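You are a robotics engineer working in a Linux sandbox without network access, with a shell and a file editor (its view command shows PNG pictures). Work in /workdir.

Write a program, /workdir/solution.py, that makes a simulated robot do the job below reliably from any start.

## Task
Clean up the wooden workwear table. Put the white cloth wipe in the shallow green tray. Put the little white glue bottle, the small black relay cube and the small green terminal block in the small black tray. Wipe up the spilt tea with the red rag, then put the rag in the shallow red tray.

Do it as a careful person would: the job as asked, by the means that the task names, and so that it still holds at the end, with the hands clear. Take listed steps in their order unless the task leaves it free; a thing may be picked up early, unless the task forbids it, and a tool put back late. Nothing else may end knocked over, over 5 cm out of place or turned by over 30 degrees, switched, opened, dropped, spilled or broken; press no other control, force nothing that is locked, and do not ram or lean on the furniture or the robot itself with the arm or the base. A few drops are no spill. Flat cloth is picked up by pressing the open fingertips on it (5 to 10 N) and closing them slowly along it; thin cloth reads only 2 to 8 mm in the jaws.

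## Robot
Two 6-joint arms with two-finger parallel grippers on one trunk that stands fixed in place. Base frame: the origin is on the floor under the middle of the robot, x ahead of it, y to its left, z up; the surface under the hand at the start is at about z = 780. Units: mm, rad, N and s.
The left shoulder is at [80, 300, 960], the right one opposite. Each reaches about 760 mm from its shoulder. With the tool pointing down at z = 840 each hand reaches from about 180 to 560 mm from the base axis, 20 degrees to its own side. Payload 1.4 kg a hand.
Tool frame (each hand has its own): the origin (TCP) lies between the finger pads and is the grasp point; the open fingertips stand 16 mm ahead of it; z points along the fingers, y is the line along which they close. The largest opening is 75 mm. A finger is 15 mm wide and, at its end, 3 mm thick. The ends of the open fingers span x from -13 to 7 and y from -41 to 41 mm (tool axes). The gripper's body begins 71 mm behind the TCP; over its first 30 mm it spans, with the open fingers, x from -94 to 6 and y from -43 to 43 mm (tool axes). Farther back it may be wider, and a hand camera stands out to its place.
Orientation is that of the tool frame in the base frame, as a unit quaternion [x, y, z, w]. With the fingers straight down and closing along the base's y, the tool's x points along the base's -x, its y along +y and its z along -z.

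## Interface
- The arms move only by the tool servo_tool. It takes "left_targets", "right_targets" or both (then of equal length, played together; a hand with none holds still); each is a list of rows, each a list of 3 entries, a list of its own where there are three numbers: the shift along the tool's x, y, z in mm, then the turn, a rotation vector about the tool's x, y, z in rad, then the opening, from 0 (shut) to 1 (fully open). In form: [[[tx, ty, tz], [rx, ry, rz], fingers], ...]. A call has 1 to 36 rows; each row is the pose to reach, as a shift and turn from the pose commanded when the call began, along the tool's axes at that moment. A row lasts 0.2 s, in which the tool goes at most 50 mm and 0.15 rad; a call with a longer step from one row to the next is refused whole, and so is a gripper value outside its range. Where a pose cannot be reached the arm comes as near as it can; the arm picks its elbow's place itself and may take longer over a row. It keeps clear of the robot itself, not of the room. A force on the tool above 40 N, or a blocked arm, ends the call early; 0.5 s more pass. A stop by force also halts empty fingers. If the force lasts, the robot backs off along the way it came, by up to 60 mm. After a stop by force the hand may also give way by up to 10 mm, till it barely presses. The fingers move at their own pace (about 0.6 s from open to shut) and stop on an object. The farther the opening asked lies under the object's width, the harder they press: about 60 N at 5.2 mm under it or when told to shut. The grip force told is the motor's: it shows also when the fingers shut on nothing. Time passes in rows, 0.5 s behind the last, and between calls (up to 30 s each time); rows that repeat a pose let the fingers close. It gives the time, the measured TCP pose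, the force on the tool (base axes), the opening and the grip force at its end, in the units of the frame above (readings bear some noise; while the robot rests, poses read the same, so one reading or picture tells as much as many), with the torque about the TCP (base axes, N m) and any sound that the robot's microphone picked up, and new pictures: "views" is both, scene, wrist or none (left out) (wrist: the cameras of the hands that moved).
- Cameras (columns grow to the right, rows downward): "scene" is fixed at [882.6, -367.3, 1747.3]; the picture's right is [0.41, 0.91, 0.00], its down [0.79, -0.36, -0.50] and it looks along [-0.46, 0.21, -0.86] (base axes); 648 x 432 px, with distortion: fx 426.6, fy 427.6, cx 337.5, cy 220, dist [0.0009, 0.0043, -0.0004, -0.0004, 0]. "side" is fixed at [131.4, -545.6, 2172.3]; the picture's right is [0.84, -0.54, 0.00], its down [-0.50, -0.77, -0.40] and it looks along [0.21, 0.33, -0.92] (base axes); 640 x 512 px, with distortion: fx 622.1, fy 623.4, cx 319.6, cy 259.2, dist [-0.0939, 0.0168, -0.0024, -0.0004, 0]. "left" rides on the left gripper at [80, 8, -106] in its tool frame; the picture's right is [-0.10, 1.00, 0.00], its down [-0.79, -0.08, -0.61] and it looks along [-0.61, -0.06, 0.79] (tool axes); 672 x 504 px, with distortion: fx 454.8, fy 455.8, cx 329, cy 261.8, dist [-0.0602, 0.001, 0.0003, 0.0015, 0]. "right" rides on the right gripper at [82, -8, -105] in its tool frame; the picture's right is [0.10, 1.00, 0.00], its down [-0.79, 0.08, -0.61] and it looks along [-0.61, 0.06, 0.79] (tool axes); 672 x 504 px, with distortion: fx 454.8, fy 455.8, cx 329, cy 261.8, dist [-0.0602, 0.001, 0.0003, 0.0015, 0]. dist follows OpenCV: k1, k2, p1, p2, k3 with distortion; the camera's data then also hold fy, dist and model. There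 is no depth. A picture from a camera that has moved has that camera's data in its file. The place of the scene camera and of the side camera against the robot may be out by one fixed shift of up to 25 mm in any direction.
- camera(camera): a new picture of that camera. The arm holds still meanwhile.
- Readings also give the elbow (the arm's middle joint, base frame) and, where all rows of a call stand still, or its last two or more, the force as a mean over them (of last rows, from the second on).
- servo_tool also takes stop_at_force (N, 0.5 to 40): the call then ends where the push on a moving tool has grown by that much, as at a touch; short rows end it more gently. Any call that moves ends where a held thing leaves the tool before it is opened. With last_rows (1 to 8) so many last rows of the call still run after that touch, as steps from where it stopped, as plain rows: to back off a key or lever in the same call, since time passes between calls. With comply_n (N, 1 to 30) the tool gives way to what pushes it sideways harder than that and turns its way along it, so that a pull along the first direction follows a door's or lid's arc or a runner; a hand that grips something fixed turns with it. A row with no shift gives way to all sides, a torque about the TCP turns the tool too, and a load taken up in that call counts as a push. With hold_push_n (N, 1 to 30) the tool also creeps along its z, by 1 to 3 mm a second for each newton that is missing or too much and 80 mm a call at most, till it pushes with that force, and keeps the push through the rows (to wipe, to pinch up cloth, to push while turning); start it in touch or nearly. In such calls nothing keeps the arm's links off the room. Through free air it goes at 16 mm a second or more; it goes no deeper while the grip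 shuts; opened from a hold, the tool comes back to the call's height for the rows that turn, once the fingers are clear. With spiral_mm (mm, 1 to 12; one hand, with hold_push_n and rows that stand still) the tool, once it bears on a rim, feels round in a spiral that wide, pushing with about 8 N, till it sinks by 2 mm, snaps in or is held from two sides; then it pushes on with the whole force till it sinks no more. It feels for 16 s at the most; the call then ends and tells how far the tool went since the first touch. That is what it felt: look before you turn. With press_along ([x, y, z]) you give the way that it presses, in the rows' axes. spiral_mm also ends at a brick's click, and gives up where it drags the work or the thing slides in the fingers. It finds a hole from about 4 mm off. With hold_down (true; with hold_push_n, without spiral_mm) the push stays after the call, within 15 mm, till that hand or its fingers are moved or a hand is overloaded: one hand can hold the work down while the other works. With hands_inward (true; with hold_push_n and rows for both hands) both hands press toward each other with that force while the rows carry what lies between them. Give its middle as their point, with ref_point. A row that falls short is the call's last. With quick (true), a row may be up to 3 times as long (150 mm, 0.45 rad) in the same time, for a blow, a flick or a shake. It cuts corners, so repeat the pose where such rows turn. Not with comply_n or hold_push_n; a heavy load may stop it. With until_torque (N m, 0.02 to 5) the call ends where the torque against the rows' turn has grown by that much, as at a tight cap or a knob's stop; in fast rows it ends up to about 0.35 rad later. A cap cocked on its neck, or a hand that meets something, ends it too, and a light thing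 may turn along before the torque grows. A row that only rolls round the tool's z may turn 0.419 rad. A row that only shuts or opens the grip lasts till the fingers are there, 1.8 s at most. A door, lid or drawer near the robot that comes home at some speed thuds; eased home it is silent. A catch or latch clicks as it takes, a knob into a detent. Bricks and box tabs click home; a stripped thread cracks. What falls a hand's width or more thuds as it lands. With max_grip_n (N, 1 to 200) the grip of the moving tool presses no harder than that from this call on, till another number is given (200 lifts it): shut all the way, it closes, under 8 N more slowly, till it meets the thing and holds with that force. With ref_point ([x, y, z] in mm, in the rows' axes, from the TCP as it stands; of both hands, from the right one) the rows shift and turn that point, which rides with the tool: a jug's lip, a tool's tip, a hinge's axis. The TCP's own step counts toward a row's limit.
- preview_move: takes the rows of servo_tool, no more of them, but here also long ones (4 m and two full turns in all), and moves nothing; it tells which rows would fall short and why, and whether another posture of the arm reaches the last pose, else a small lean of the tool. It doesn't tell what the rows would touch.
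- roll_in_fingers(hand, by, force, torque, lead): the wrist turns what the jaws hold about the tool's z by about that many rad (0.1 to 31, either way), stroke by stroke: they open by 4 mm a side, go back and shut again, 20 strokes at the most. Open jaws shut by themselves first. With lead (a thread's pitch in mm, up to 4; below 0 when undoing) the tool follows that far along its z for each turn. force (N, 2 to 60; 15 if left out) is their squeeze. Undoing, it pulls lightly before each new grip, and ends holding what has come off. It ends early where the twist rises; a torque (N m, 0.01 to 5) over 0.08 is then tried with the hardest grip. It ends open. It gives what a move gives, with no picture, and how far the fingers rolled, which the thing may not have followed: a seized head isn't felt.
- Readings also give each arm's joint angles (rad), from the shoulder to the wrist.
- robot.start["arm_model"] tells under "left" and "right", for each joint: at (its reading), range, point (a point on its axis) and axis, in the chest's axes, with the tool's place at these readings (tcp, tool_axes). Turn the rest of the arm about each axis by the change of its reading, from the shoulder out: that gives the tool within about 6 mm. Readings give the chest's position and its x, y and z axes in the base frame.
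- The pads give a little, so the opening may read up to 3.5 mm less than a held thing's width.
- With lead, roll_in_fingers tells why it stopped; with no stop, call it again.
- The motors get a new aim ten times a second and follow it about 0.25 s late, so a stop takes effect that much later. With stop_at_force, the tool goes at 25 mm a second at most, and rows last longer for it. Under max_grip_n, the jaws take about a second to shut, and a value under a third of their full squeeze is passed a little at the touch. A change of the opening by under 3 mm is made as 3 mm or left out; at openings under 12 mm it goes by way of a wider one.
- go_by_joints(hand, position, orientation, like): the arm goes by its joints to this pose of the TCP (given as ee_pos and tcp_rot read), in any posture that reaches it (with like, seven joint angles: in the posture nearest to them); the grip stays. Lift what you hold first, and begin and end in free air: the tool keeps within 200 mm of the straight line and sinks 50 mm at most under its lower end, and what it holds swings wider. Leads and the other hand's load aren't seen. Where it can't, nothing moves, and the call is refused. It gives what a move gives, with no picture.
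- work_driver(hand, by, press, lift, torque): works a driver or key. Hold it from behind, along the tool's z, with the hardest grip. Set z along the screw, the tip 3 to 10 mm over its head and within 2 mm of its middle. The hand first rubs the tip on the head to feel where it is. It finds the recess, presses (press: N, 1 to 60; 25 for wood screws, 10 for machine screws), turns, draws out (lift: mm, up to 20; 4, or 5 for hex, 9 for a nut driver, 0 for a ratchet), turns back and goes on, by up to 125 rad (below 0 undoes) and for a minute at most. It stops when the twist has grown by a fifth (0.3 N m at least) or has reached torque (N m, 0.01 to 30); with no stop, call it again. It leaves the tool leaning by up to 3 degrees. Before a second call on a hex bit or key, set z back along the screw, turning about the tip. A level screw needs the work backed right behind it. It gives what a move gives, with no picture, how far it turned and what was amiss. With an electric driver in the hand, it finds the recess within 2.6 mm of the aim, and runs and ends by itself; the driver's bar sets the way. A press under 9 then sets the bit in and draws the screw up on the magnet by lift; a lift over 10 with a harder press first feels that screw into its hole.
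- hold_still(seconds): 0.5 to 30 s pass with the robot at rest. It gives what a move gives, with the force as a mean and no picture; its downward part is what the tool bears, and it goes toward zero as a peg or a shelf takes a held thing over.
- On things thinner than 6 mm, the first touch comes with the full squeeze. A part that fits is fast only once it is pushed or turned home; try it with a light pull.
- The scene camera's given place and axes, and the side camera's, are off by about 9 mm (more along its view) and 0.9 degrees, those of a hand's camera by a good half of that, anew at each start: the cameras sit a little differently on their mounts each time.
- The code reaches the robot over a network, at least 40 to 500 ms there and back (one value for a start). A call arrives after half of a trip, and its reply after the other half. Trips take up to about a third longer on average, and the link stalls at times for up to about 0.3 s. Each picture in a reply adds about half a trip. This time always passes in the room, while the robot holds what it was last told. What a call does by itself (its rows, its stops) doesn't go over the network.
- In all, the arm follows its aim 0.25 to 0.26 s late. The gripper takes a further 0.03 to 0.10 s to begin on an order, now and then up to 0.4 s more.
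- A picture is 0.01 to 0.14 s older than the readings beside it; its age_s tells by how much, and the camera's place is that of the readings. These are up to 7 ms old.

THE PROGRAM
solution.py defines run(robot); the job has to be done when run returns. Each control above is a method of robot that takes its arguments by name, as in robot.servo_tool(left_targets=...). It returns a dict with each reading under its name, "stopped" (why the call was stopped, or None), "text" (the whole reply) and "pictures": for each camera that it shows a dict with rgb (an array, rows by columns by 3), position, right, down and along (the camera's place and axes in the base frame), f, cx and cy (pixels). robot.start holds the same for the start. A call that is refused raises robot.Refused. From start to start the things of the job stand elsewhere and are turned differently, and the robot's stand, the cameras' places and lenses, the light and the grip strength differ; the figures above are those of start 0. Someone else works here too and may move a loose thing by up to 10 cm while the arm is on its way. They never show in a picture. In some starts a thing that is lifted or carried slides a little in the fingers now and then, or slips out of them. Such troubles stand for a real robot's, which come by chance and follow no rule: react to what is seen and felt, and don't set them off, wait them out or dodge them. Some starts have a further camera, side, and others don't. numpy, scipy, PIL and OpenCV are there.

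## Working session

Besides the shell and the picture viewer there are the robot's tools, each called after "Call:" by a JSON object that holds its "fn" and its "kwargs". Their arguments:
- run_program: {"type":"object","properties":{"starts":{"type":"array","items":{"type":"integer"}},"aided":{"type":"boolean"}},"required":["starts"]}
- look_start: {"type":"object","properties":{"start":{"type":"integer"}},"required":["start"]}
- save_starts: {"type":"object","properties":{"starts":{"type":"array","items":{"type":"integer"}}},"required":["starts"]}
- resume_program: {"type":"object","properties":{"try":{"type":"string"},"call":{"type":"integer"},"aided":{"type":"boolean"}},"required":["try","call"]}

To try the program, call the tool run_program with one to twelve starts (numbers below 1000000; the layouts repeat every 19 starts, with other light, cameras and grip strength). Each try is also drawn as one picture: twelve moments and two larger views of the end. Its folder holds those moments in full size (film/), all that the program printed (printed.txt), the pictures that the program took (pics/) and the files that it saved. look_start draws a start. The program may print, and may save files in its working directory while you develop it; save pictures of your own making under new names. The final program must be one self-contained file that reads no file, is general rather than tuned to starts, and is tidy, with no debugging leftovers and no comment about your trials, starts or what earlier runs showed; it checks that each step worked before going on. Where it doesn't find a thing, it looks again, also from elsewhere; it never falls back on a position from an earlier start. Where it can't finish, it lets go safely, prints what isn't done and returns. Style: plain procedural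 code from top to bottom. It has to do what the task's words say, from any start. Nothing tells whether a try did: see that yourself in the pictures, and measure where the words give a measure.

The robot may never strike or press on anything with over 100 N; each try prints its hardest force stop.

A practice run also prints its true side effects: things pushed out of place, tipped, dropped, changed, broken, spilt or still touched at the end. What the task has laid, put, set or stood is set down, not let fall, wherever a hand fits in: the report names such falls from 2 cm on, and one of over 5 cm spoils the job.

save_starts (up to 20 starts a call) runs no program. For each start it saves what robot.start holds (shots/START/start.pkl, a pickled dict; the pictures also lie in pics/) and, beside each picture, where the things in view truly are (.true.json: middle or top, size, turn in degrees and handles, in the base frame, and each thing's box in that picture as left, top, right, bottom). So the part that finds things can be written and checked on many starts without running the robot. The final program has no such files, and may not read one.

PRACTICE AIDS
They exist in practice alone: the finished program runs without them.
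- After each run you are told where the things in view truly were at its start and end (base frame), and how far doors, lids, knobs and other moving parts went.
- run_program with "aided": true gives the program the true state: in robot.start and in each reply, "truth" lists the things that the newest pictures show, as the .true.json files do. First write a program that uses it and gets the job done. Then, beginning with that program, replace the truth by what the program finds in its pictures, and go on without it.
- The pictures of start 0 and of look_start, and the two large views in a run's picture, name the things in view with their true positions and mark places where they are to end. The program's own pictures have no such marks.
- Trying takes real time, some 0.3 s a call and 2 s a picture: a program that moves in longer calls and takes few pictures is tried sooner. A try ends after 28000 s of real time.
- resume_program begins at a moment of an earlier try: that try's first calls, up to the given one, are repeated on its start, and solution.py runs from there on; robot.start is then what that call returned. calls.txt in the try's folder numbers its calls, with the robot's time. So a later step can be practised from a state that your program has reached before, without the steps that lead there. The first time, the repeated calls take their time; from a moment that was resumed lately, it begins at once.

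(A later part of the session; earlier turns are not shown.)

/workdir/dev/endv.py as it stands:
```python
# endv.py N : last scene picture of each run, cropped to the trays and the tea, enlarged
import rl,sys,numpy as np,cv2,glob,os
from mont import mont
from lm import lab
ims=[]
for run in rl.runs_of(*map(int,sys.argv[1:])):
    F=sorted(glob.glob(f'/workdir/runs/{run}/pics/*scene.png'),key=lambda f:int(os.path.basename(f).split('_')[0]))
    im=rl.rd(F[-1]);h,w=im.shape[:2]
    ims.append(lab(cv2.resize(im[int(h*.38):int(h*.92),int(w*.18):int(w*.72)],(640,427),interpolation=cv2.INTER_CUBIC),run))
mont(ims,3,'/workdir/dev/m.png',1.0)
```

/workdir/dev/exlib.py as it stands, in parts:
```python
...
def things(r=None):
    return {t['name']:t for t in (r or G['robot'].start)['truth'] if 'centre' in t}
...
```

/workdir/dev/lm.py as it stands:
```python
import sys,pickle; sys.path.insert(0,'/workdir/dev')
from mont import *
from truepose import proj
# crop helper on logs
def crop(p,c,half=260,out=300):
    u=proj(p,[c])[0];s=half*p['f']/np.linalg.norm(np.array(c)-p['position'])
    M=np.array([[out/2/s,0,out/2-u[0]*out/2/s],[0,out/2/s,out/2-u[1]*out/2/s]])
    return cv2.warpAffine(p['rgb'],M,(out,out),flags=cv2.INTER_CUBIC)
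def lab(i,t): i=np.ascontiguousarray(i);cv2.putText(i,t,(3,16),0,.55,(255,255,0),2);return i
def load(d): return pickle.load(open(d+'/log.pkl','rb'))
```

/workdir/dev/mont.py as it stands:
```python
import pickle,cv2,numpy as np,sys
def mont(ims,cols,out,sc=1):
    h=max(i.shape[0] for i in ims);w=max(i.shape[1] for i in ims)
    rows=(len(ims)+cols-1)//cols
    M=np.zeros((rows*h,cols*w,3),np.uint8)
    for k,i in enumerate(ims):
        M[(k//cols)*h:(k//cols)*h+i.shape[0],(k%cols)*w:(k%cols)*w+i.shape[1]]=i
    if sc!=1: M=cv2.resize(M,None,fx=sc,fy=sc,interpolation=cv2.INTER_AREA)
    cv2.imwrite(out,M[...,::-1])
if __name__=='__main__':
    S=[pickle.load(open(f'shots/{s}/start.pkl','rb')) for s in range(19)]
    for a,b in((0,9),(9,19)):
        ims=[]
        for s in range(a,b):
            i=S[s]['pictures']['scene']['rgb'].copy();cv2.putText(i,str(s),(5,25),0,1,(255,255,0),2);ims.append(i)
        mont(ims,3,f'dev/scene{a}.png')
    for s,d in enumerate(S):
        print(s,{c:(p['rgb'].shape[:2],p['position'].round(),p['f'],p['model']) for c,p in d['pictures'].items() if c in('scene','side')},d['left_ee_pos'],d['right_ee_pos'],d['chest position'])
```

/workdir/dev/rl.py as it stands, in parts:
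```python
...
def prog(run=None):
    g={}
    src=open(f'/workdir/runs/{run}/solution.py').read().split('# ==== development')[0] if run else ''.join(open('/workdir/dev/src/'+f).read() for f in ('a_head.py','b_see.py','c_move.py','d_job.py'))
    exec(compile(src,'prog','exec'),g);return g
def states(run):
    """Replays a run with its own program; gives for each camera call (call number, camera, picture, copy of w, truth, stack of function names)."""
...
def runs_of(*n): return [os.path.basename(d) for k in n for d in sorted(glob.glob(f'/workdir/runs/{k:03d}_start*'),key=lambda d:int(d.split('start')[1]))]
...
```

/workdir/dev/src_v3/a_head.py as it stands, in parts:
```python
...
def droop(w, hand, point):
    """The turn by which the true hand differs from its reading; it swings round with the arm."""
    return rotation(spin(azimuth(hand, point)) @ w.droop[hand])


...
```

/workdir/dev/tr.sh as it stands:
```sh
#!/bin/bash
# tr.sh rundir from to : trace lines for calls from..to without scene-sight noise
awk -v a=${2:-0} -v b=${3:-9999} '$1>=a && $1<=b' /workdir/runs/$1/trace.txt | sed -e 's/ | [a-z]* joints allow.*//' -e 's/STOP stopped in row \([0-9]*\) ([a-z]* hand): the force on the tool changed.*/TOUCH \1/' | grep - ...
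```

```bash
cd /workdir/dev; python3 endv.py 10; python3 t19.py 10; cat /workdir/runs/010_start4/printed.txt | head -30; ./tr.sh 010_start18 0 60 170 | head -120
```

```text
3 glue   [22 F1.4 h16] [9 F1.3 h7] [6 F1.1 h1] [1 F2.0 h0] [0 F3.5 h0] above 4.2 
3 relay  [38 F0.8 h2] [2 F4.5 h0] [0 F7.1 h0] [0 F7.2 h0] [0 F10.8 h0] above 8.0 
3 termi  [20 F2.1 h26] [7 F1.0 h19] [7 F1.9 h12] [7 F1.9 h5] [4 F1.7 h0] [0 F3.5 h0] above 1.5 
4 glue   [34 F2.0 h10] [7 F1.9 h3] [3 F2.6 h0] [0 F4.5 h0] above 1.5 
4 relay  [44 F0.3 h3] [3 F1.3 h0] [0 F5.9 h0] [0 F5.8 h0] above 3.9 
4 termi  [13 F3.1 h26] [0 F4.8 h26] [-0 F6.6 h26] [0 F7.7 h26] above 32.6 
4 termi  [14 F5.9 h25] [0 F6.7 h25] [-0 F8.1 h25] [0 F8.7 h25] above 34.4 
4 termi  [30 F1.5 h5] [5 F1.3 h0] [1 F3.2 h0] [0 F4.7 h0] [0 F7.2 h0] above 11.3 
9 glue   [0 F-1.5 h11] [3 F0.5 h8] [3 F1.8 h6] [1 F0.8 h4] [5 F3.1 h0] [-0 F2.6 h0] [0 F3.0 h0] above 4.3 
9 relay  [29 F0.8 h11] [7 F0.7 h4] [3 F1.4 h2] [2 F4.1 h0] [-1 F4.6 h0] above 7.0 
9 termi  [18 F2.0 h24] [5 F1.6 h19] [5 F1.5 h14] [8 F2.2 h6] [6 F1.9 h0] [0 F3.7 h0] [1 F4.7 h0] above 1.8 
10 glue   [31 F0.2 h11] [6 F1.3 h5] [5 F2.1 h0] [1 F3.7 h0] [0 F4.4 h0] above 3.1 
10 relay  [21 F1.7 h21] [5 F1.7 h17] [9 F1.5 h8] [7 F2.6 h0] [1 F2.7 h0] [-0 F4.2 h0] above 7.4 
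10 termi  [21 F1.0 h21] [6 F2.4 h15] [5 F1.1 h11] [8 F1.5 h3] [3 F3.2 h0] [-0 F3.7 h0] [0 F4.8 h0] above 5.9 
12 glue   [23 F1.1 h17] [8 F2.5 h10] [5 F1.6 h5] [5 F2.1 h0] [0 F3.7 h0] above 1.7 
12 relay  [40 F0.5 h3] [3 F1.9 h0] [1 F1.5 h0] [1 F3.0 h0] above 3.4 
12 termi  [25 F2.1 h11] [7 F1.4 h4] [5 F2.4 h0] [-0 F4.0 h0] [-0 F5.0 h0] above 7.7 
14 glue   [39 F1.6 h4] [5 F2.2 h0] [0 F3.2 h0] [0 F2.8 h0] above 2.6 
14 relay  [19 F1.5 h26] [7 F0.1 h19] [7 F1.1 h11] [6 F1.6 h6] [6 F2.7 h0] [1 F3.7 h0] above 1.8 
14 termi  [10 F1.8 h34] [6 F2.1 h29] [8 F3.2 h21] [7 F1.1 h13] [6 F2.1 h8] [6 F2.2 h2] [2 F2.8 h0] above -3.3 
16 glue   [32 F1.5 h9] [6 F0.6 h3] [4 F2.6 h0] [0 F2.9 h0] [0 F5.0 h0] above 4.6 
16 relay  [20 F0.9 h27] [8 F1.4 h20] [7 F2.3 h13] [7 F1.1 h6] [6 F2.4 h0] [1 F4.2 h0] above 1.8 
16 termi  [13 F1.2 h28] [9 F1.8 h19] [9 F0.7 h10] [6 F0.9 h4] [4 F2.5 h0] [0 F3.6 h0] [0 F5.9 h0] above 3.8 
18 glue   [30 F1.4 h15] [8 F0.7 h8] [6 F1.4 h1] [2 F2.3 h0] above -0.1 
18 relay  [59 F1.6 h8] [7 F0.9 h1] [5 F2.3 h-4] [0 F5.5 h-4] above 0.1 
18 termi  [26 F1.1 h17] [6 F1.9 h11] [7 F1.5 h4] [4 F1.9 h0] [1 F5.7 h0] above -1.1 
terminal block: it meets something above the tray's floor
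terminal block: it meets something above the tray's floor
tea: there is no room to mop
tea: there is no room to mop
tea: there is no room to mop
tea: there is no room to mop
tea: there is no room to mop
tea: there is no room to mop
tea: there is no room to mop
tea: there is no room to mop
Not done: tea
calls 179 t 317 cpu 20
 0 0.0 calibrate {..} 
 0 0.0 sight_rigid <view scene> black tray -> <seen <black tray [ 595.3 -144.9 780. ] yaw 157 (0, 0)> score 0.99>
 0 0.0 sight_rigid <view right> black tray -> <seen <black tray [ 594.6 -172.4 780. ] yaw 151 (0, 0)> score 0.56>
 0 0.0 sight_rigid <view side> black tray -> <seen <black tray [ 586.4 -137.7 780. ] yaw 155 (0, 0)> score 1.00>
 0 0.0 sight_rigid <view scene> green tray -> <seen <green tray [ 389.9 -165.8 780. ] yaw 181 (0, 0)> score 0.46>
 0 0.0 sight_rigid <view right> green tray -> <seen <green tray [ 398.2 -174.8 780. ] yaw -4 (0, 0)> score 0.41>
 0 0.0 sight_rigid <view side> green tray -> <seen <green tray [ 385.5 -143.7 780. ] yaw 0 (0, 0)> score 0.66>
 0 0.0 sight_rigid <view scene> red tray -> <seen <red tray [392.5 11.4 780. ] yaw 1 (0, 0)> score 0.64>
 0 0.0 sight_rigid <view side> red tray -> <seen <red tray [387.5 26.3 780. ] yaw -1 (0, 0)> score 0.77>
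 0 0.0 survey (black tray, green tray, red tray, glue bottle, relay, terminal block, wipe, rag, tea) {..} 
 0 0.0 sight_rigid <view scene> black tray -> <seen <black tray [ 591.9 -154. 780. ] yaw 156 (0, 0)> score 0.99>
 0 0.0 sight_rigid <view scene> green tray -> <seen <green tray [ 387. -171.9 780. ] yaw -0 (0, 0)> score 0.46>
 0 0.0 sight_rigid <view scene> red tray -> <seen <red tray [390.9 4.6 780. ] yaw 0 (0, 0)> score 0.61>
 0 0.0 sight_flat <view scene> wipe -> <seen <wipe [ 402.3 -326.5 780. ] yaw 180 [204. 104. 5.]> score 1.00>
 0 0.0 sight_rigid <view scene> glue bottle -> <seen <glue bottle [ 334. -586. 780.] yaw -9 (0, 0)> score 0.94>
 0 0.0 note <glue bottle [ 334. -586. 780.] yaw -9 (0, 0)> 
 0 0.0 sight_rigid <view scene> relay -> <seen <relay [ 532.5 -365.4 780. ] yaw 68 (0, 0)> score 0.86>
 0 0.0 note <relay [ 532.5 -365.4 780. ] yaw 68 (0, 0)> 
 0 0.0 sight_rigid <view scene> terminal block -> <seen <terminal block [ 551. -462.7 780. ] yaw 84 (0, 0)> score 1.04>
 0 0.0 note <terminal block [ 551. -462.7 780. ] yaw 84 (0, 0)> 
 0 0.0 note <wipe [ 402.3 -326.5 780. ] yaw 180 [204. 104. 5.]> 
 0 0.0 sight_flat <view scene> rag -> <seen <rag [435.6 231.8 780. ] yaw 6 [249.1 246.2 5. ]> score 0.72>
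 0 0.0 note <rag [435.6 231.8 780. ] yaw 6 [249.1 246.2 5. ]> 
 0 0.0 sight_flat <view scene> tea -> <seen <tea [581.4 55.6 780. ] yaw 122 [73.9 35.3 5. ]> score 1.00>
 0 0.0 note <tea [581.4 55.6 780. ] yaw 122 [73.9 35.3 5. ]> 
 0 0.0 locate left red tray 
 0 0.0 look_at left [391. 4.8 780. ] 340 
 0 0.0 travel left [313.9 73.6 965.2] R[-41.7 10. 0. ] 
 1 4.3 . l n9 d[ -11.4 -226.6 64. ] o75 => [313.4 75.6 970.2] R[-41.7 10.4 -0.2] F[0.2 0.3 0.6] g75.0/0.1 
 2 4.3 sight_rigid <view left> red tray -> <seen <red tray [379. 16. 780.] yaw -0 (0, 0)> score 0.37>
 2 4.3 note <red tray [379. 16. 780.] yaw -0 (0, 0)> 
 2 4.3 -> <red tray [379. 16. 780.] yaw -0 (0, 0)>
 5 4.3 calibrate {..} 
 5 4.3 sight_rigid <view scene> black tray -> <seen <black tray [ 591.8 -154.5 780. ] yaw 156 (0, 0)> score 0.98>
 5 4.3 sight_rigid <view side> black tray -> <seen <black tray [ 591.5 -157.7 780. ] yaw 156 (0, 0)> score 1.00>
 5 4.3 sight_rigid <view left> black tray -> <seen <black tray [ 579.3 -158.7 780. ] yaw 153 (0, 0)> score 0.65>
 5 4.3 sight_rigid <view scene> green tray -> <seen <green tray [ 387.6 -168.5 780. ] yaw -0 (0, 0)> score 0.41>
 5 4.3 sight_rigid <view side> green tray -> <seen <green tray [ 389.5 -165.7 780. ] yaw 1 (0, 0)> score 0.62>
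 5 4.3 sight_rigid <view scene> red tray -> <seen <red tray [390.8 4.5 780. ] yaw 0 (0, 0)> score 0.63>
 5 4.3 sight_rigid <view side> red tray -> <seen <red tray [391.3 4.7 780. ] yaw -0 (0, 0)> score 0.78>
 5 4.3 sight_rigid <view left> red tray -> <seen <red tray [378.9 15.9 780. ] yaw -0 (0, 0)> score 0.37>
 5 4.3 park left 
 5 4.3 travel left [ 256.6 437.7 1005. ] R[35. -0. 0.] 
 6 9.7 . l n16 d[272.1 232.1 -88.2] o75 => [ 258.4 436.7 1005.5] R[34.6 -2.9 -0.5] F[2.4 0. 0. ] g75.0/0.0 
 6 9.7 park right 
 6 9.7 travel right [ 256.6 -437.7 1005. ] R[-35. -0. 0.] 
 7 12.1 . r n9 d[ 29.1 -126.8 26.2] o75 => [ 255.2 -435.5 1007.4] R[-38.3 -3.6 -0. ] F[-0.9 2.5 -2. ] g75.0/0.0 
 7 12.1 survey (black tray, green tray, red tray, glue bottle, relay, terminal block, wipe, rag, tea) 
 8 12.1 sight_rigid <view scene> black tray -> <seen <black tray [ 580.9 -145.2 780. ] yaw 156 (0, 0)> score 0.99>
 8 12.1 sight_rigid <view scene> green tray -> <seen <green tray [ 375.7 -162.1 780. ] yaw -0 (0, 0)> score 0.44>
 8 12.1 sight_rigid <view scene> red tray -> <seen <red tray [380.6 14.4 780. ] yaw -0 (0, 0)> score 0.66>
 8 12.1 sight_flat <view scene> wipe -> <seen <wipe [ 390.6 -316.6 780. ] yaw 179 [205.1 103.4 5. ]> score 1.00>
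 8 12.1 sight_rigid <view scene> glue bottle -> <seen <glue bottle [ 321.7 -574.4 780. ] yaw -13 (0, 0)> score 0.94>
 8 12.1 note <glue bottle [ 321.7 -574.4 780. ] yaw -13 (0, 0)> 
 8 12.1 sight_rigid <view scene> relay -> <seen <relay [ 520.6 -359.2 780. ] yaw 84 (0, 0)> score 0.81>
 8 12.1 sight_rigid <view scene> terminal block -> <seen <terminal block [ 538.7 -452.9 780. ] yaw 84 (0, 0)> score 1.04>
 8 12.1 note <terminal block [ 538.7 -452.9 780. ] yaw 84 (0, 0)> 
 8 12.1 note <wipe [ 390.6 -316.6 780. ] yaw 179 [205.1 103.4 5. ]> 
 8 12.1 sight_flat <view scene> rag -> <seen <rag [426.4 241.2 780. ] yaw 6 [247.7 244.8 5. ]> score 0.73>
 8 12.1 note <rag [426.4 241.2 780. ] yaw 6 [247.7 244.8 5. ]> 
 8 12.1 sight_flat <view scene> tea -> <seen <tea [571.1 64.2 780. ] yaw 124 [73.8 36.6 5. ]> score 1.00>
 8 12.1 note <tea [571.1 64.2 780. ] yaw 124 [73.8 36.6 5. ]> 
 8 12.1 locate right glue bottle 
 8 12.1 look_at right [ 321.7 -574.4 780. ] 330 
 8 12.1 travel right [ 265.4 -515.3 964.9] R[-46.3 5. 0. ] 
 9 14.6 . r n4 d[-59.9 -56.3 36.8] o75 => [ 263.8 -514.7 967.7] R[-50.6 0.5 0.3] F[-2.6 2.4 0.2] g75.0/0.0 
 10 14.6 sight_rigid <view right> glue bottle -> <seen <glue bottle [ 338.2 -576.7 780. ] yaw -40 (0, 0)> score 0.85>
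 10 14.6 note <glue bottle [ 338.2 -576.7 780. ] yaw -40 (0, 0)> 
 10 14.6 -> <glue bottle [ 338.2 -576.7 780. ] yaw -40 (0, 0)>
 10 14.6 locate right black tray 
 10 14.6 look_at right [ 580. -148.3 780. ] 340 
 10 14.6 travel right [ 465.7 -181.7 955.5] R[16.3 15. 0. ] 
 11 18.8 . r n15 d[129.1 367.4 11.4] o75 => [ 468.2 -185.6 959. ] R[12. 11.2 0.3] F[-8.7 -3.7 -3.9] g75.0/0.1 
 12 18.8 sight_rigid <view right> black tray -> <seen <black tray [ 590.2 -157.4 780. ] yaw 156 (0, 0)> score 0.72>
 12 18.8 note <black tray [ 590.2 -157.4 780. ] yaw 156 (0, 0)> 
 12 18.8 -> <black tray [ 590.2 -157.4 780. ] yaw 156 (0, 0)>
 12 18.8 put_cloth right wipe 0 
 12 18.8 find right wipe 
 12 18.8 park right 
 12 18.8 travel right [ 256.6 -437.7 1005. ] R[-35. -0. 0.] 
 13 22.3 . r n13 d[ 244.9 -202.2 -98.7] o75 => [ 262.5 -439.2 1006. ] R[-39.1 -3.1 -0.4] F[ 4.7 -2.4 1.4] g75.0/0.1 
 13 22.3 survey (wipe) doubt=0
 14 22.3 sight_flat <view scene> wipe -> <seen <wipe [ 390.6 -316.6 780. ] yaw 179 [205.1 103.4 5. ]> score 1.00>
 14 22.3 note <wipe [ 390.6 -316.6 780. ] yaw 179 [205.1 103.4 5. ]> 
 14 22.3 -> <wipe [ 390.6 -316.6 780. ] yaw 179 [205.1 103.4 5. ]>
 14 22.3 take_cloth right <wipe [ 390.6 -316.6 780. ] yaw 179 [205.1 103.4 5. ]> 
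 14 22.3 plan_pinch right <wipe [ 390.6 -316.6 780. ] yaw 179 [205.1 103.4 5. ]> -> ([ 390.6 -316.6 797. ], R[-91.2 -0. 0. ])
 14 22.3 travel right [ 390.6 -316.6 897. ] R[-91.2 -0. 0. ] 
 15 25.4 . r n11 d[-28.1 176.6 104.4] o60 => [ 387.3 -315.8 904.4] R[-94.9 -0.6 -4. ] F[ 4. -2.7 1. ] g59.9/0.1 
 15 25.4 settle right [ 390.6 -316.6 847. ] R[-91.2 -0. 0. ] 8 step=15
 16 27.1 . r n5 d[-1.1 7.2 55. ] o60 => [ 391.4 -316.5 850. ] R[-95. -0.4 -4. ] F[-0.1 -0.7 1.3] g59.9/0.0 
 16 27.1 -> 1.0
 16 27.1 check_cloth right <wipe [ 390.6 -316.6 780. ] yaw 179 [205.1 103.4 5. ]> 
 17 27.1 touch_down right [ 390.6 -316.6 797. ] R[-91.2 -0. 0. ] 
 18 29.1 . r n6 d[-0.5 2. 41. ] o60 => [ 390.3 -316. 808.2] R[-95. -0.5 -4.6] F[-0.5 -0.1 1.7] g59.9/0.1 
 19 30.1 . r n2 d[-0.1 0.6 7. ] o60 => [ 390.3 -315.9 801.7] R[-95. -0.5 -4.5] F[ 0.1 -0.1 1.9] g59.9/0.0 
 20 31.1 . r n2 d[-0.1 0.5 7. ] o60 => [ 390.5 -316.2 797.7] R[-95. -0.5 -4.5] F[ 0.5 -0.2 4.3] g59.9/0.0 
 21 32.1 . r n2 d[-0.1 0.5 7. ] o60 => [ 392.1 -315.5 797.1] R[-95.1 -0.8 -3.9] F[-1.4 -0.7 8.1] g59.9/0.0 
 21 32.1 -> (-1.9, 9.1)
 22 33.5 . r n4 d[0 0 0] o60 => [ 392.6 -315.3 796.9] R[-95.1 -0.9 -3.9] F[-0.6 -1.1 9.3] g59.9/0.0 hold_push_n=7
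 23 43.1 . r n13 d[0 0 0] o0 => [ 396.4 -313.9 796.4] R[-95.2 -1.6 -3. ] F[-0.3 -0.4 10.6] g7.0/10.5 max_grip_n=200 hold_push_n=7
 23 43.1 rise right 850.0 step=10
 24 45.2 . r n7 d[ 1.6 -2.9 -55.5] o0 => [ 385.6 -312.3 829.5] R[-95.4 -1.1 -5.8] F[-0.6 -0.9 -0.7] g7.0/9.4 
 25 46.6 . r n4 d[ -0.1 8.6 -23.5] o0 => [ 396.8 -315. 851.5] R[-95.4 -1.1 -3.5] F[-1. 0. -1.9] g7.0/10.0 
 25 46.6 rise right 1005.0 step=20
 26 48.8 . r n8 d[ 2.9 -9.6 -155.2] o0 => [ 396.1 -314.3 1007.2] R[-95.3 -1. -0.1] F[ 0. 0.7 -2.4] g7.0/9.6 
 26 48.8 lay_cloth right [0. 0. 0.] 
 26 48.8 survey (green tray) 
 27 48.8 sight_rigid <view scene> green tray -> <seen <green tray [ 379.2 -160.3 780. ] yaw -0 (0, 0)> score 0.46>
 27 48.8 travel right (379.7, -155.7, 1005.0) R[ 0.2 -0. 0. ] 
 28 53.1 . r n17 d[156.4 -30.9 3.1] o0 => [ 380.1 -157. 1011.5] R[-4.1 3.8 1.9] F[3.3 1.2 2. ] g6.2/6.2 
 28 53.1 survey (green tray) 
 29 53.1 sight_rigid <view scene> green tray -> <seen <green tray [ 375.6 -161.5 780. ] yaw -0 (0, 0)> score 0.37>
 30 56.3 . r n12 d[ 9.9 -3.2 139.1] o0 => [ 379.7 -156.4 875.7] R[-3.3 -3.7 -1.8] F[-1. -0.8 0.2] g6.2/5.9 
 30 56.3 settle right [ 379.7 -155.7 820. ] R[ 0.2 -0. 0. ] 6 step=10
 31 58.4 . r n7 d[-3.4 2.4 53.5] o0 => [ 380.7 -155. 823.5] R[-3.6 -3.9 -1.5] F[-1.9 -1.1 1.2] g6.2/5.6 
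 31 58.4 -> 1.4
 32 64.8 . r n4 d[0 0 0] o32 => [ 379.8 -155.1 821.4] R[-3.5 -4.1 -1.5] F[-1.6 -1.3 0.5] g32.2/0.1 
 32 64.8 rise right 930.0 step=15
 33 67.4 . r n10 d[ 7.9 -2.9 -110.3] o32 => [ 377.1 -156.2 923.6] R[-3.5 -5.2 -2.1] F[-0.2 -0.5 -2.8] g32.2/0.1 
```

View /workdir/dev/m.png

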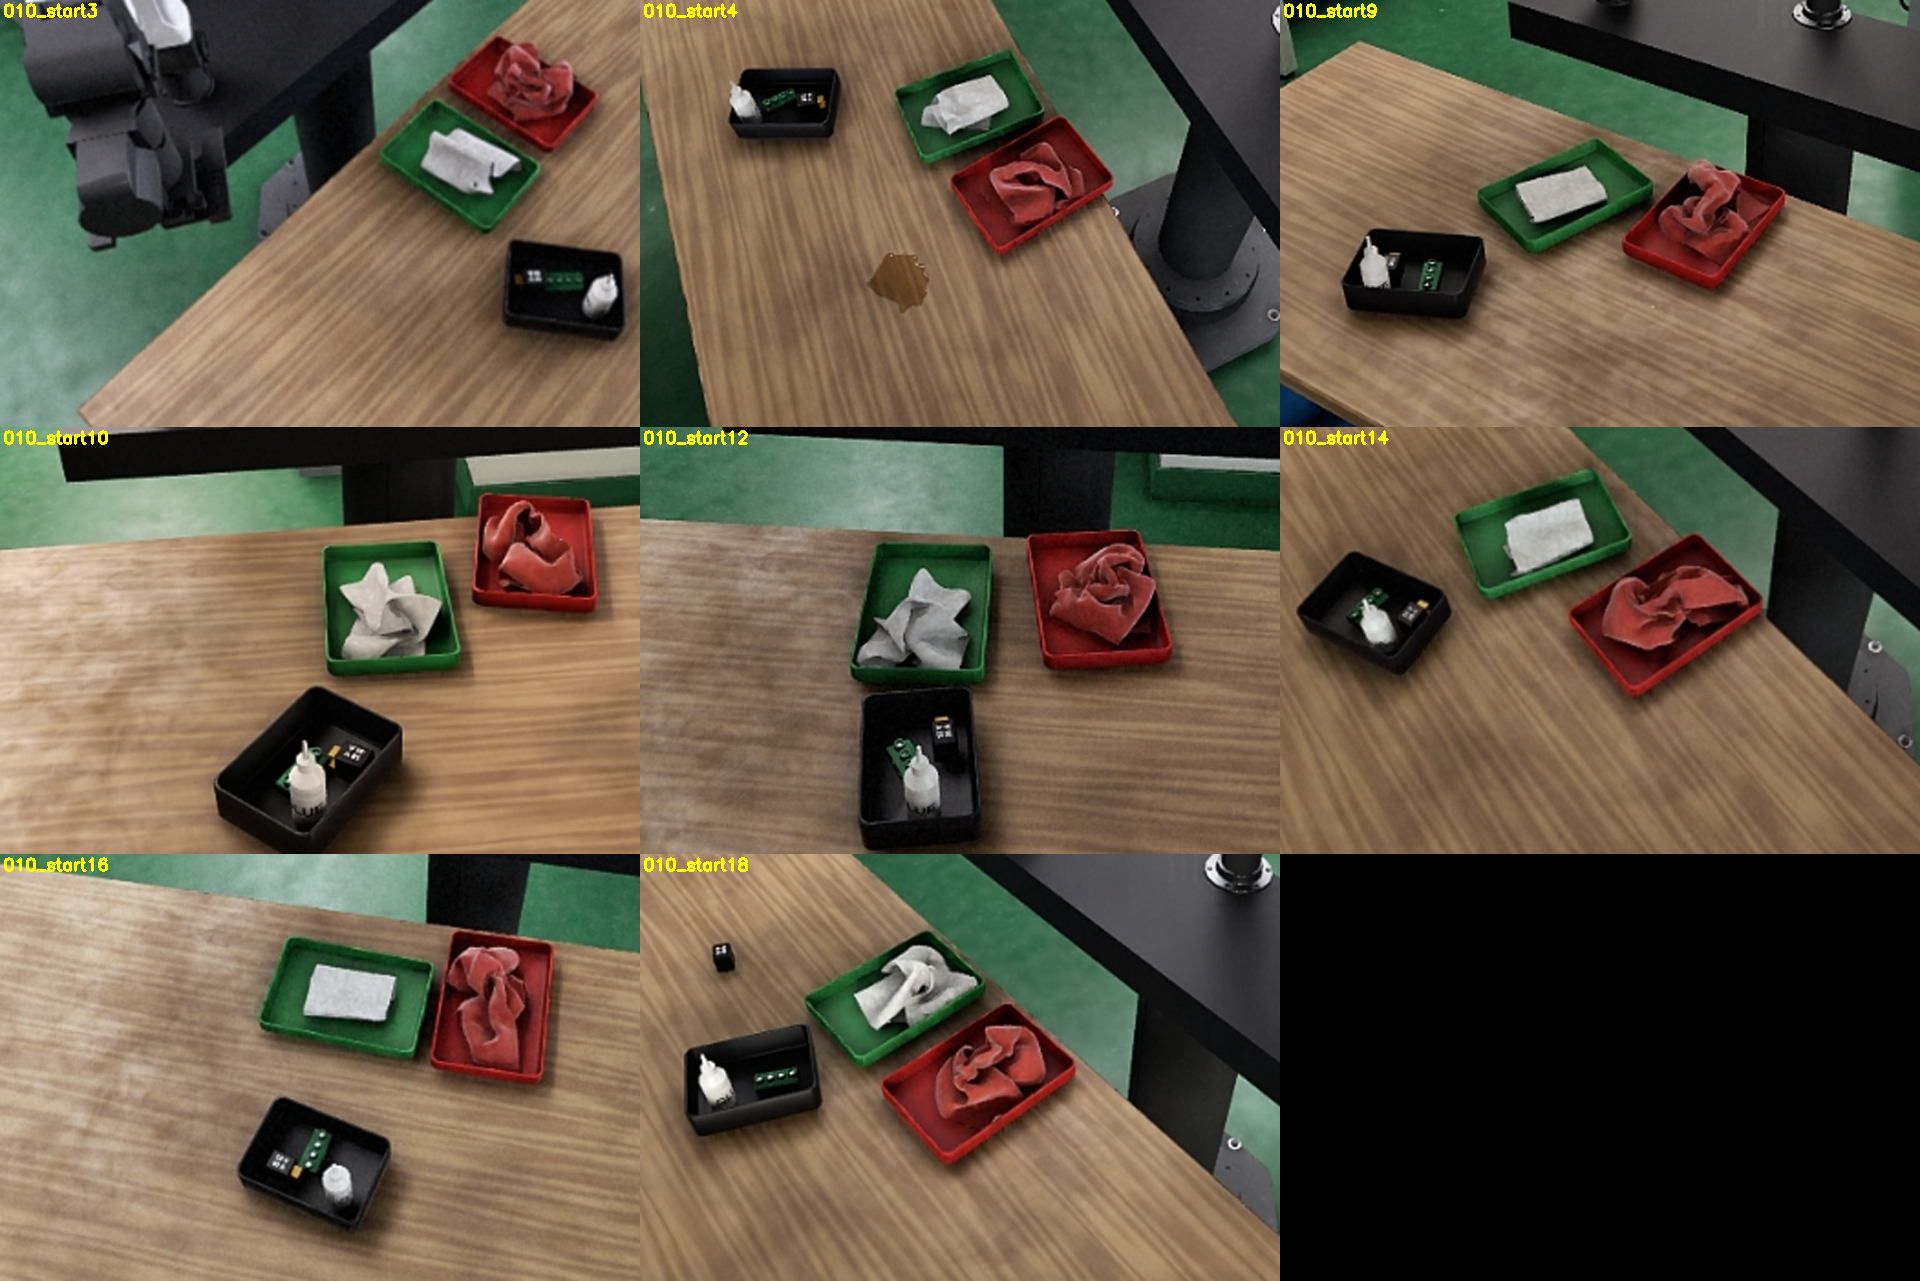

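```bash
cd /workdir/dev; cat wrap.py | head -70; cat tr.sh; grep -n "put_part terminal" /workdir/runs/010_start4/trace.txt | cut -c1-80
```

```text
# ==== development wrapper (not part of the final program)
import pickle as _pk, traceback as _tb, time as _time, functools as _ft
_LOG, _TR, _ST = [], [], {"depth": 0, "t": 0.0, "w": None}
np.set_printoptions(precision=1, suppress=True, linewidth=200)


def _slim(r):
    r = dict(r)
    r["pictures"] = {c: {k: v for k, v in p.items() if k != "rgb"} for c, p in (r.get("pictures") or {}).items()}
    return r


def _say(text):
    _TR.append(f"{len(_LOG):3d} {_ST['t']:6.1f} " + "  " * _ST["depth"] + text)


def _brief(v):
    if isinstance(v, SimpleNamespace):
        d = vars(v)
        if "thing" in d:
            return f"<seen {_brief(v.thing)} score {v.score:.2f}>"
        if "place" in d and "name" in d:
            return f"<{v.name} {v.place} yaw {v.yaw:.0f} {d.get('rest', v.size)}>"
        if "camera" in d:
            return f"<view {v.camera}>"
        if "robot" in d:
            return ""
        return "<" + " ".join(f"{k}={_brief(x)}" for k, x in d.items() if k in ("name", "point", "heading", "pitch", "width", "foot")) + ">"
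    if isinstance(v, np.ndarray):
        if v.shape == (3, 3):
            return "R" + str(Rotation.from_matrix(v * (-1, 1, -1)).as_euler("ZYX", degrees=True) * (1, -1, 1))
        return str(v) if v.size < 8 else f"arr{v.shape}"
    if isinstance(v, (tuple, list)) and len(v) < 10:
        return "(" + ", ".join(_brief(x) for x in v) + ")"
    if isinstance(v, (float, np.floating)):
        return f"{v:.1f}"
        return "{..}"
    return str(v)[:100]


def _traced(f, quiet=False):
    @_ft.wraps(f)
    def g(*a, **k):
        if not quiet:
            _say(f.__name__ + " " + " ".join(_brief(x) for x in a) + " " + " ".join(f"{n}={_brief(x)}" for n, x in k.items()))
        _ST["depth"] += 1
        try:
            out = f(*a, **k)
        except RuntimeError as e:
            _say(f"!! {e}")
            raise
        finally:
            _ST["depth"] -= 1
        if quiet:
            _say(f.__name__ + " " + " ".join(_brief(x) for x in a) + " -> " + _brief(out))
        elif out is not None:
            _say("  -> " + _brief(out))
        return out
    return g


class _Proxy:
    def __init__(self, robot):
        self._r, self.start, self.Refused = robot, robot.start, robot.Refused

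    def __getattr__(self, name):
        def call(**k):
#!/bin/bash
# tr.sh rundir from to : trace lines for calls from..to without scene-sight noise
awk -v a=${2:-0} -v b=${3:-9999} '$1>=a && $1<=b' /workdir/runs/$1/trace.txt | sed -e 's/ | [a-z]* joints allow.*//' -e 's/STOP stopped in row \([0-9]*\) ([a-z]* hand): the force on the tool changed.*/TOUCH \1/' | grep -v -e '-> None' -e '-> True$' -e '-> <view' -e "\. camera" -e "-> {" | sed -e 's/  */ /g' | cut -c1-${4:-170}
```

```bash
cd /workdir/dev; cat > t26.py <<'E'
# after get_ready: error of fixed-camera sightings and of hand measurement
import rl,sys,numpy as np,copy,multiprocessing as mp
np.set_printoptions(precision=0,suppress=True)
N={'black tray':'black parts tray','green tray':'green pass tray','red tray':'red reject tray','relay':'relay','glue bottle':'glue bottle','terminal block':'four-way terminal block','wipe':'white wipe','rag':'shop rag'}
def f(run):
    g=rl.prog()
    S=[s for s in rl.states(run) if 'get_ready' not in s[5] and s[1]=='scene' and 'calibrate' not in s[5]]
    S=[s for s in S if s[3].things.get('black tray') is not None and 'find' in s[5]]
    i,cam,pic,w,T,stack=S[0]
    w=copy.copy(w);v=g['make_view'](w,'scene',pic);out=run+' '
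    hand=w.things['black tray'].place[:2]-np.array(T['black parts tray']['centre'])[:2]
    out+=f'hand {hand} | scene '
    for n in ('black tray','green tray','red tray','glue bottle','rag'):
        fd=g['sight'](w,v,n)
        if fd and N[n] in T: out+=f"{n[:3]}{fd.thing.place[:2]-np.array(T[N[n]]['centre'])[:2]} "
    tea=w.things.get('tea')
    if tea: out+=f"| tea r {np.linalg.norm(tea.place[:2]-(60,300)):.0f}"
    return out+f" | droop r{w.droop['right']} l{w.droop['left']}"
for o in mp.Pool(2).map(f,rl.runs_of(*map(int,sys.argv[1:]))): print(o)
E
python3 t26.py 8 9 10
```

```text
008_start0 hand [ 8. -9.] | scene bla[ 8. -9.] gre[-1. -9.] red[-6. -4.] glu[  5. -14.] rag[-0. -9.] | tea r 578 | droop r[2. 1. 1.] l[2. 1. 3.]
008_start1 hand [2. 1.] | scene bla[5. 0.] gre[-4.  3.] red[-9.  8.] glu[-3.  3.] rag[8. 3.] | tea r 554 | droop r[-1.  1. -0.] l[ 1. -1. -2.]
008_start2 hand [3. 0.] | scene bla[ 2. -1.] gre[ 2. -3.] red[ 0. -1.] glu[-2. -6.] rag[-1. -1.] | tea r 551 | droop r[-1.  1. -1.] l[-1.  2. -3.]
008_start3 hand [5. 0.] | scene bla[ 5. -1.] gre[0. 6.] red[1. 8.] glu[0. 0.] rag[5. 3.] | tea r 554 | droop r[-1. -1. -3.] l[0. 1. 0.]
008_start5 hand [4. 2.] | scene bla[6. 6.] gre[11.  6.] red[1. 1.] glu[ 0. -3.] rag[5. 3.] | tea r 551 | droop r[ 1.  1. -2.] l[ 1.  2. -1.]
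008_start6 hand [ 1. -3.] | scene bla[ 1. -3.] gre[-1. -4.] red[-12.   4.] glu[-1. -5.] rag[-1. -4.] | tea r 534 | droop r[-3. -0. -2.] l[ 1.  3. -2.]
008_start7 hand [ 1. -1.] | scene bla[6. 5.] gre[5. 2.] red[ 0. -1.] glu[-7. -7.] rag[-3. -5.] | tea r 505 | droop r[ 1. -1. -0.] l[ 1. -0.  3.]
008_start8 hand [ 4. -4.] | scene bla[ 5. -3.] gre[ 7. -3.] red[-15.   5.] glu[-4. -5.] rag[ 4. -1.] | tea r 556 | droop r[ 1. -4. -1.] l[ 1.  1. -3.]
009_start2 hand [4. 3.] | scene bla[ 2. -1.] gre[ 1. -4.] red[ 1. -1.] glu[-2. -6.] rag[-1. -1.] | tea r 551 | droop r[-1.  1. -1.] l[-1.  2. -3.]
009_start6 hand [-0.  3.] | scene bla[ 2. -3.] gre[-1. -4.] red[-12.   3.] glu[-1. -5.] rag[-1. -4.] | tea r 534 | droop r[-3. -0. -2.] l[ 1.  3. -2.]
009_start9 hand [6. 5.] | scene bla[3. 2.] gre[3. 2.] red[0. 2.] glu[-7. -6.] rag[5. 4.] | tea r 544 | droop r[-0.  4. -2.] l[-2.  0. -1.]
009_start10 hand [4. 8.] | scene bla[5. 4.] red[0. 4.] rag[0. 6.] | tea r 535 | droop r[-0.  2.  1.] l[ 2. -1. -3.]
009_start11 hand [7. 8.] | scene bla[6. 5.] gre[2. 5.] red[-7. 12.] glu[2. 0.] rag[2. 6.] | tea r 506 | droop r[-3.  2.  2.] l[ 2. -1. -0.]
009_start12 hand [2. 3.] | scene bla[13. -1.] gre[-4. -5.] red[-8. -3.] rag[ 5. -5.] | tea r 601 | droop r[ 0. -0.  1.] l[-1.  3. -4.]
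009_start13 hand [4. 1.] | scene bla[4. 3.] red[4. 5.] glu[3. 3.] rag[7. 5.] | tea r 492 | droop r[ 1. -2. -3.] l[ 1. -3. -3.]
009_start14 hand [4. 0.] | scene bla[5. 4.] gre[2. 0.] red[4. 6.] glu[-1. -0.] rag[ 1. -3.] | tea r 558 | droop r[-0. -3.  3.] l[-1. -6.  1.]
009_start15 hand [8. 4.] | scene bla[5. 4.] gre[-1.  6.] red[-7. 14.] glu[1. 2.] rag[1. 8.] | tea r 550 | droop r[ 2. -4.  3.] l[ 3. -4. -2.]
009_start17 hand [4. 5.] | scene bla[ 1. -2.] red[-17.   3.] glu[-1. -4.] rag[-2. -2.] | tea r 534 | droop r[-3.  2.  1.] l[3. 2. 0.]
010_start3 hand [4. 1.] | scene bla[ 6. -1.] gre[0. 7.] red[1. 6.] glu[ 0. -0.] rag[5. 3.] | tea r 554 | droop r[-1. -1. -3.] l[0. 1. 0.]
010_start4 hand [2. 4.] | scene bla[4. 6.] gre[3. 4.] red[6. 7.] glu[-1.  5.] rag[4. 1.] | tea r 603 | droop r[-0.  1.  1.] l[ 0. -6. -0.]
010_start9 hand [6. 5.] | scene bla[3. 2.] gre[3. 2.] red[0. 2.] glu[-8. -7.] rag[5. 4.] | tea r 544 | droop r[-0.  4. -2.] l[-2.  0. -1.]
010_start10 hand [4. 8.] | scene bla[5. 4.] red[0. 4.] rag[0. 6.] | tea r 535 | droop r[-0.  2.  1.] l[ 2. -1. -3.]
010_start12 hand [2. 3.] | scene bla[13. -1.] gre[-4. -5.] red[-8. -3.] rag[ 5. -5.] | tea r 601 | droop r[ 0. -0.  1.] l[-1.  3. -4.]
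010_start14 hand [5. 1.] | scene bla[5. 4.] gre[2. 0.] red[4. 6.] glu[-1.  0.] rag[ 1. -3.] | tea r 558 | droop r[-0. -3.  3.] l[-1. -6.  1.]
010_start16 hand [4. 3.] | scene bla[1. 1.] gre[3. 1.] red[-1.  4.] glu[-10.  -1.] rag[6. 2.] | tea r 553 | droop r[ 0. -0.  2.] l[-1. -3.  2.]
010_start18 hand [2. 5.] | scene bla[-7. 17.] gre[-14.   7.] red[-9. 14.] glu[-11.   9.] rag[-22.   0.] | tea r 563 | droop r[-0. -4.  4.] l[ 1. -3.  1.]
```

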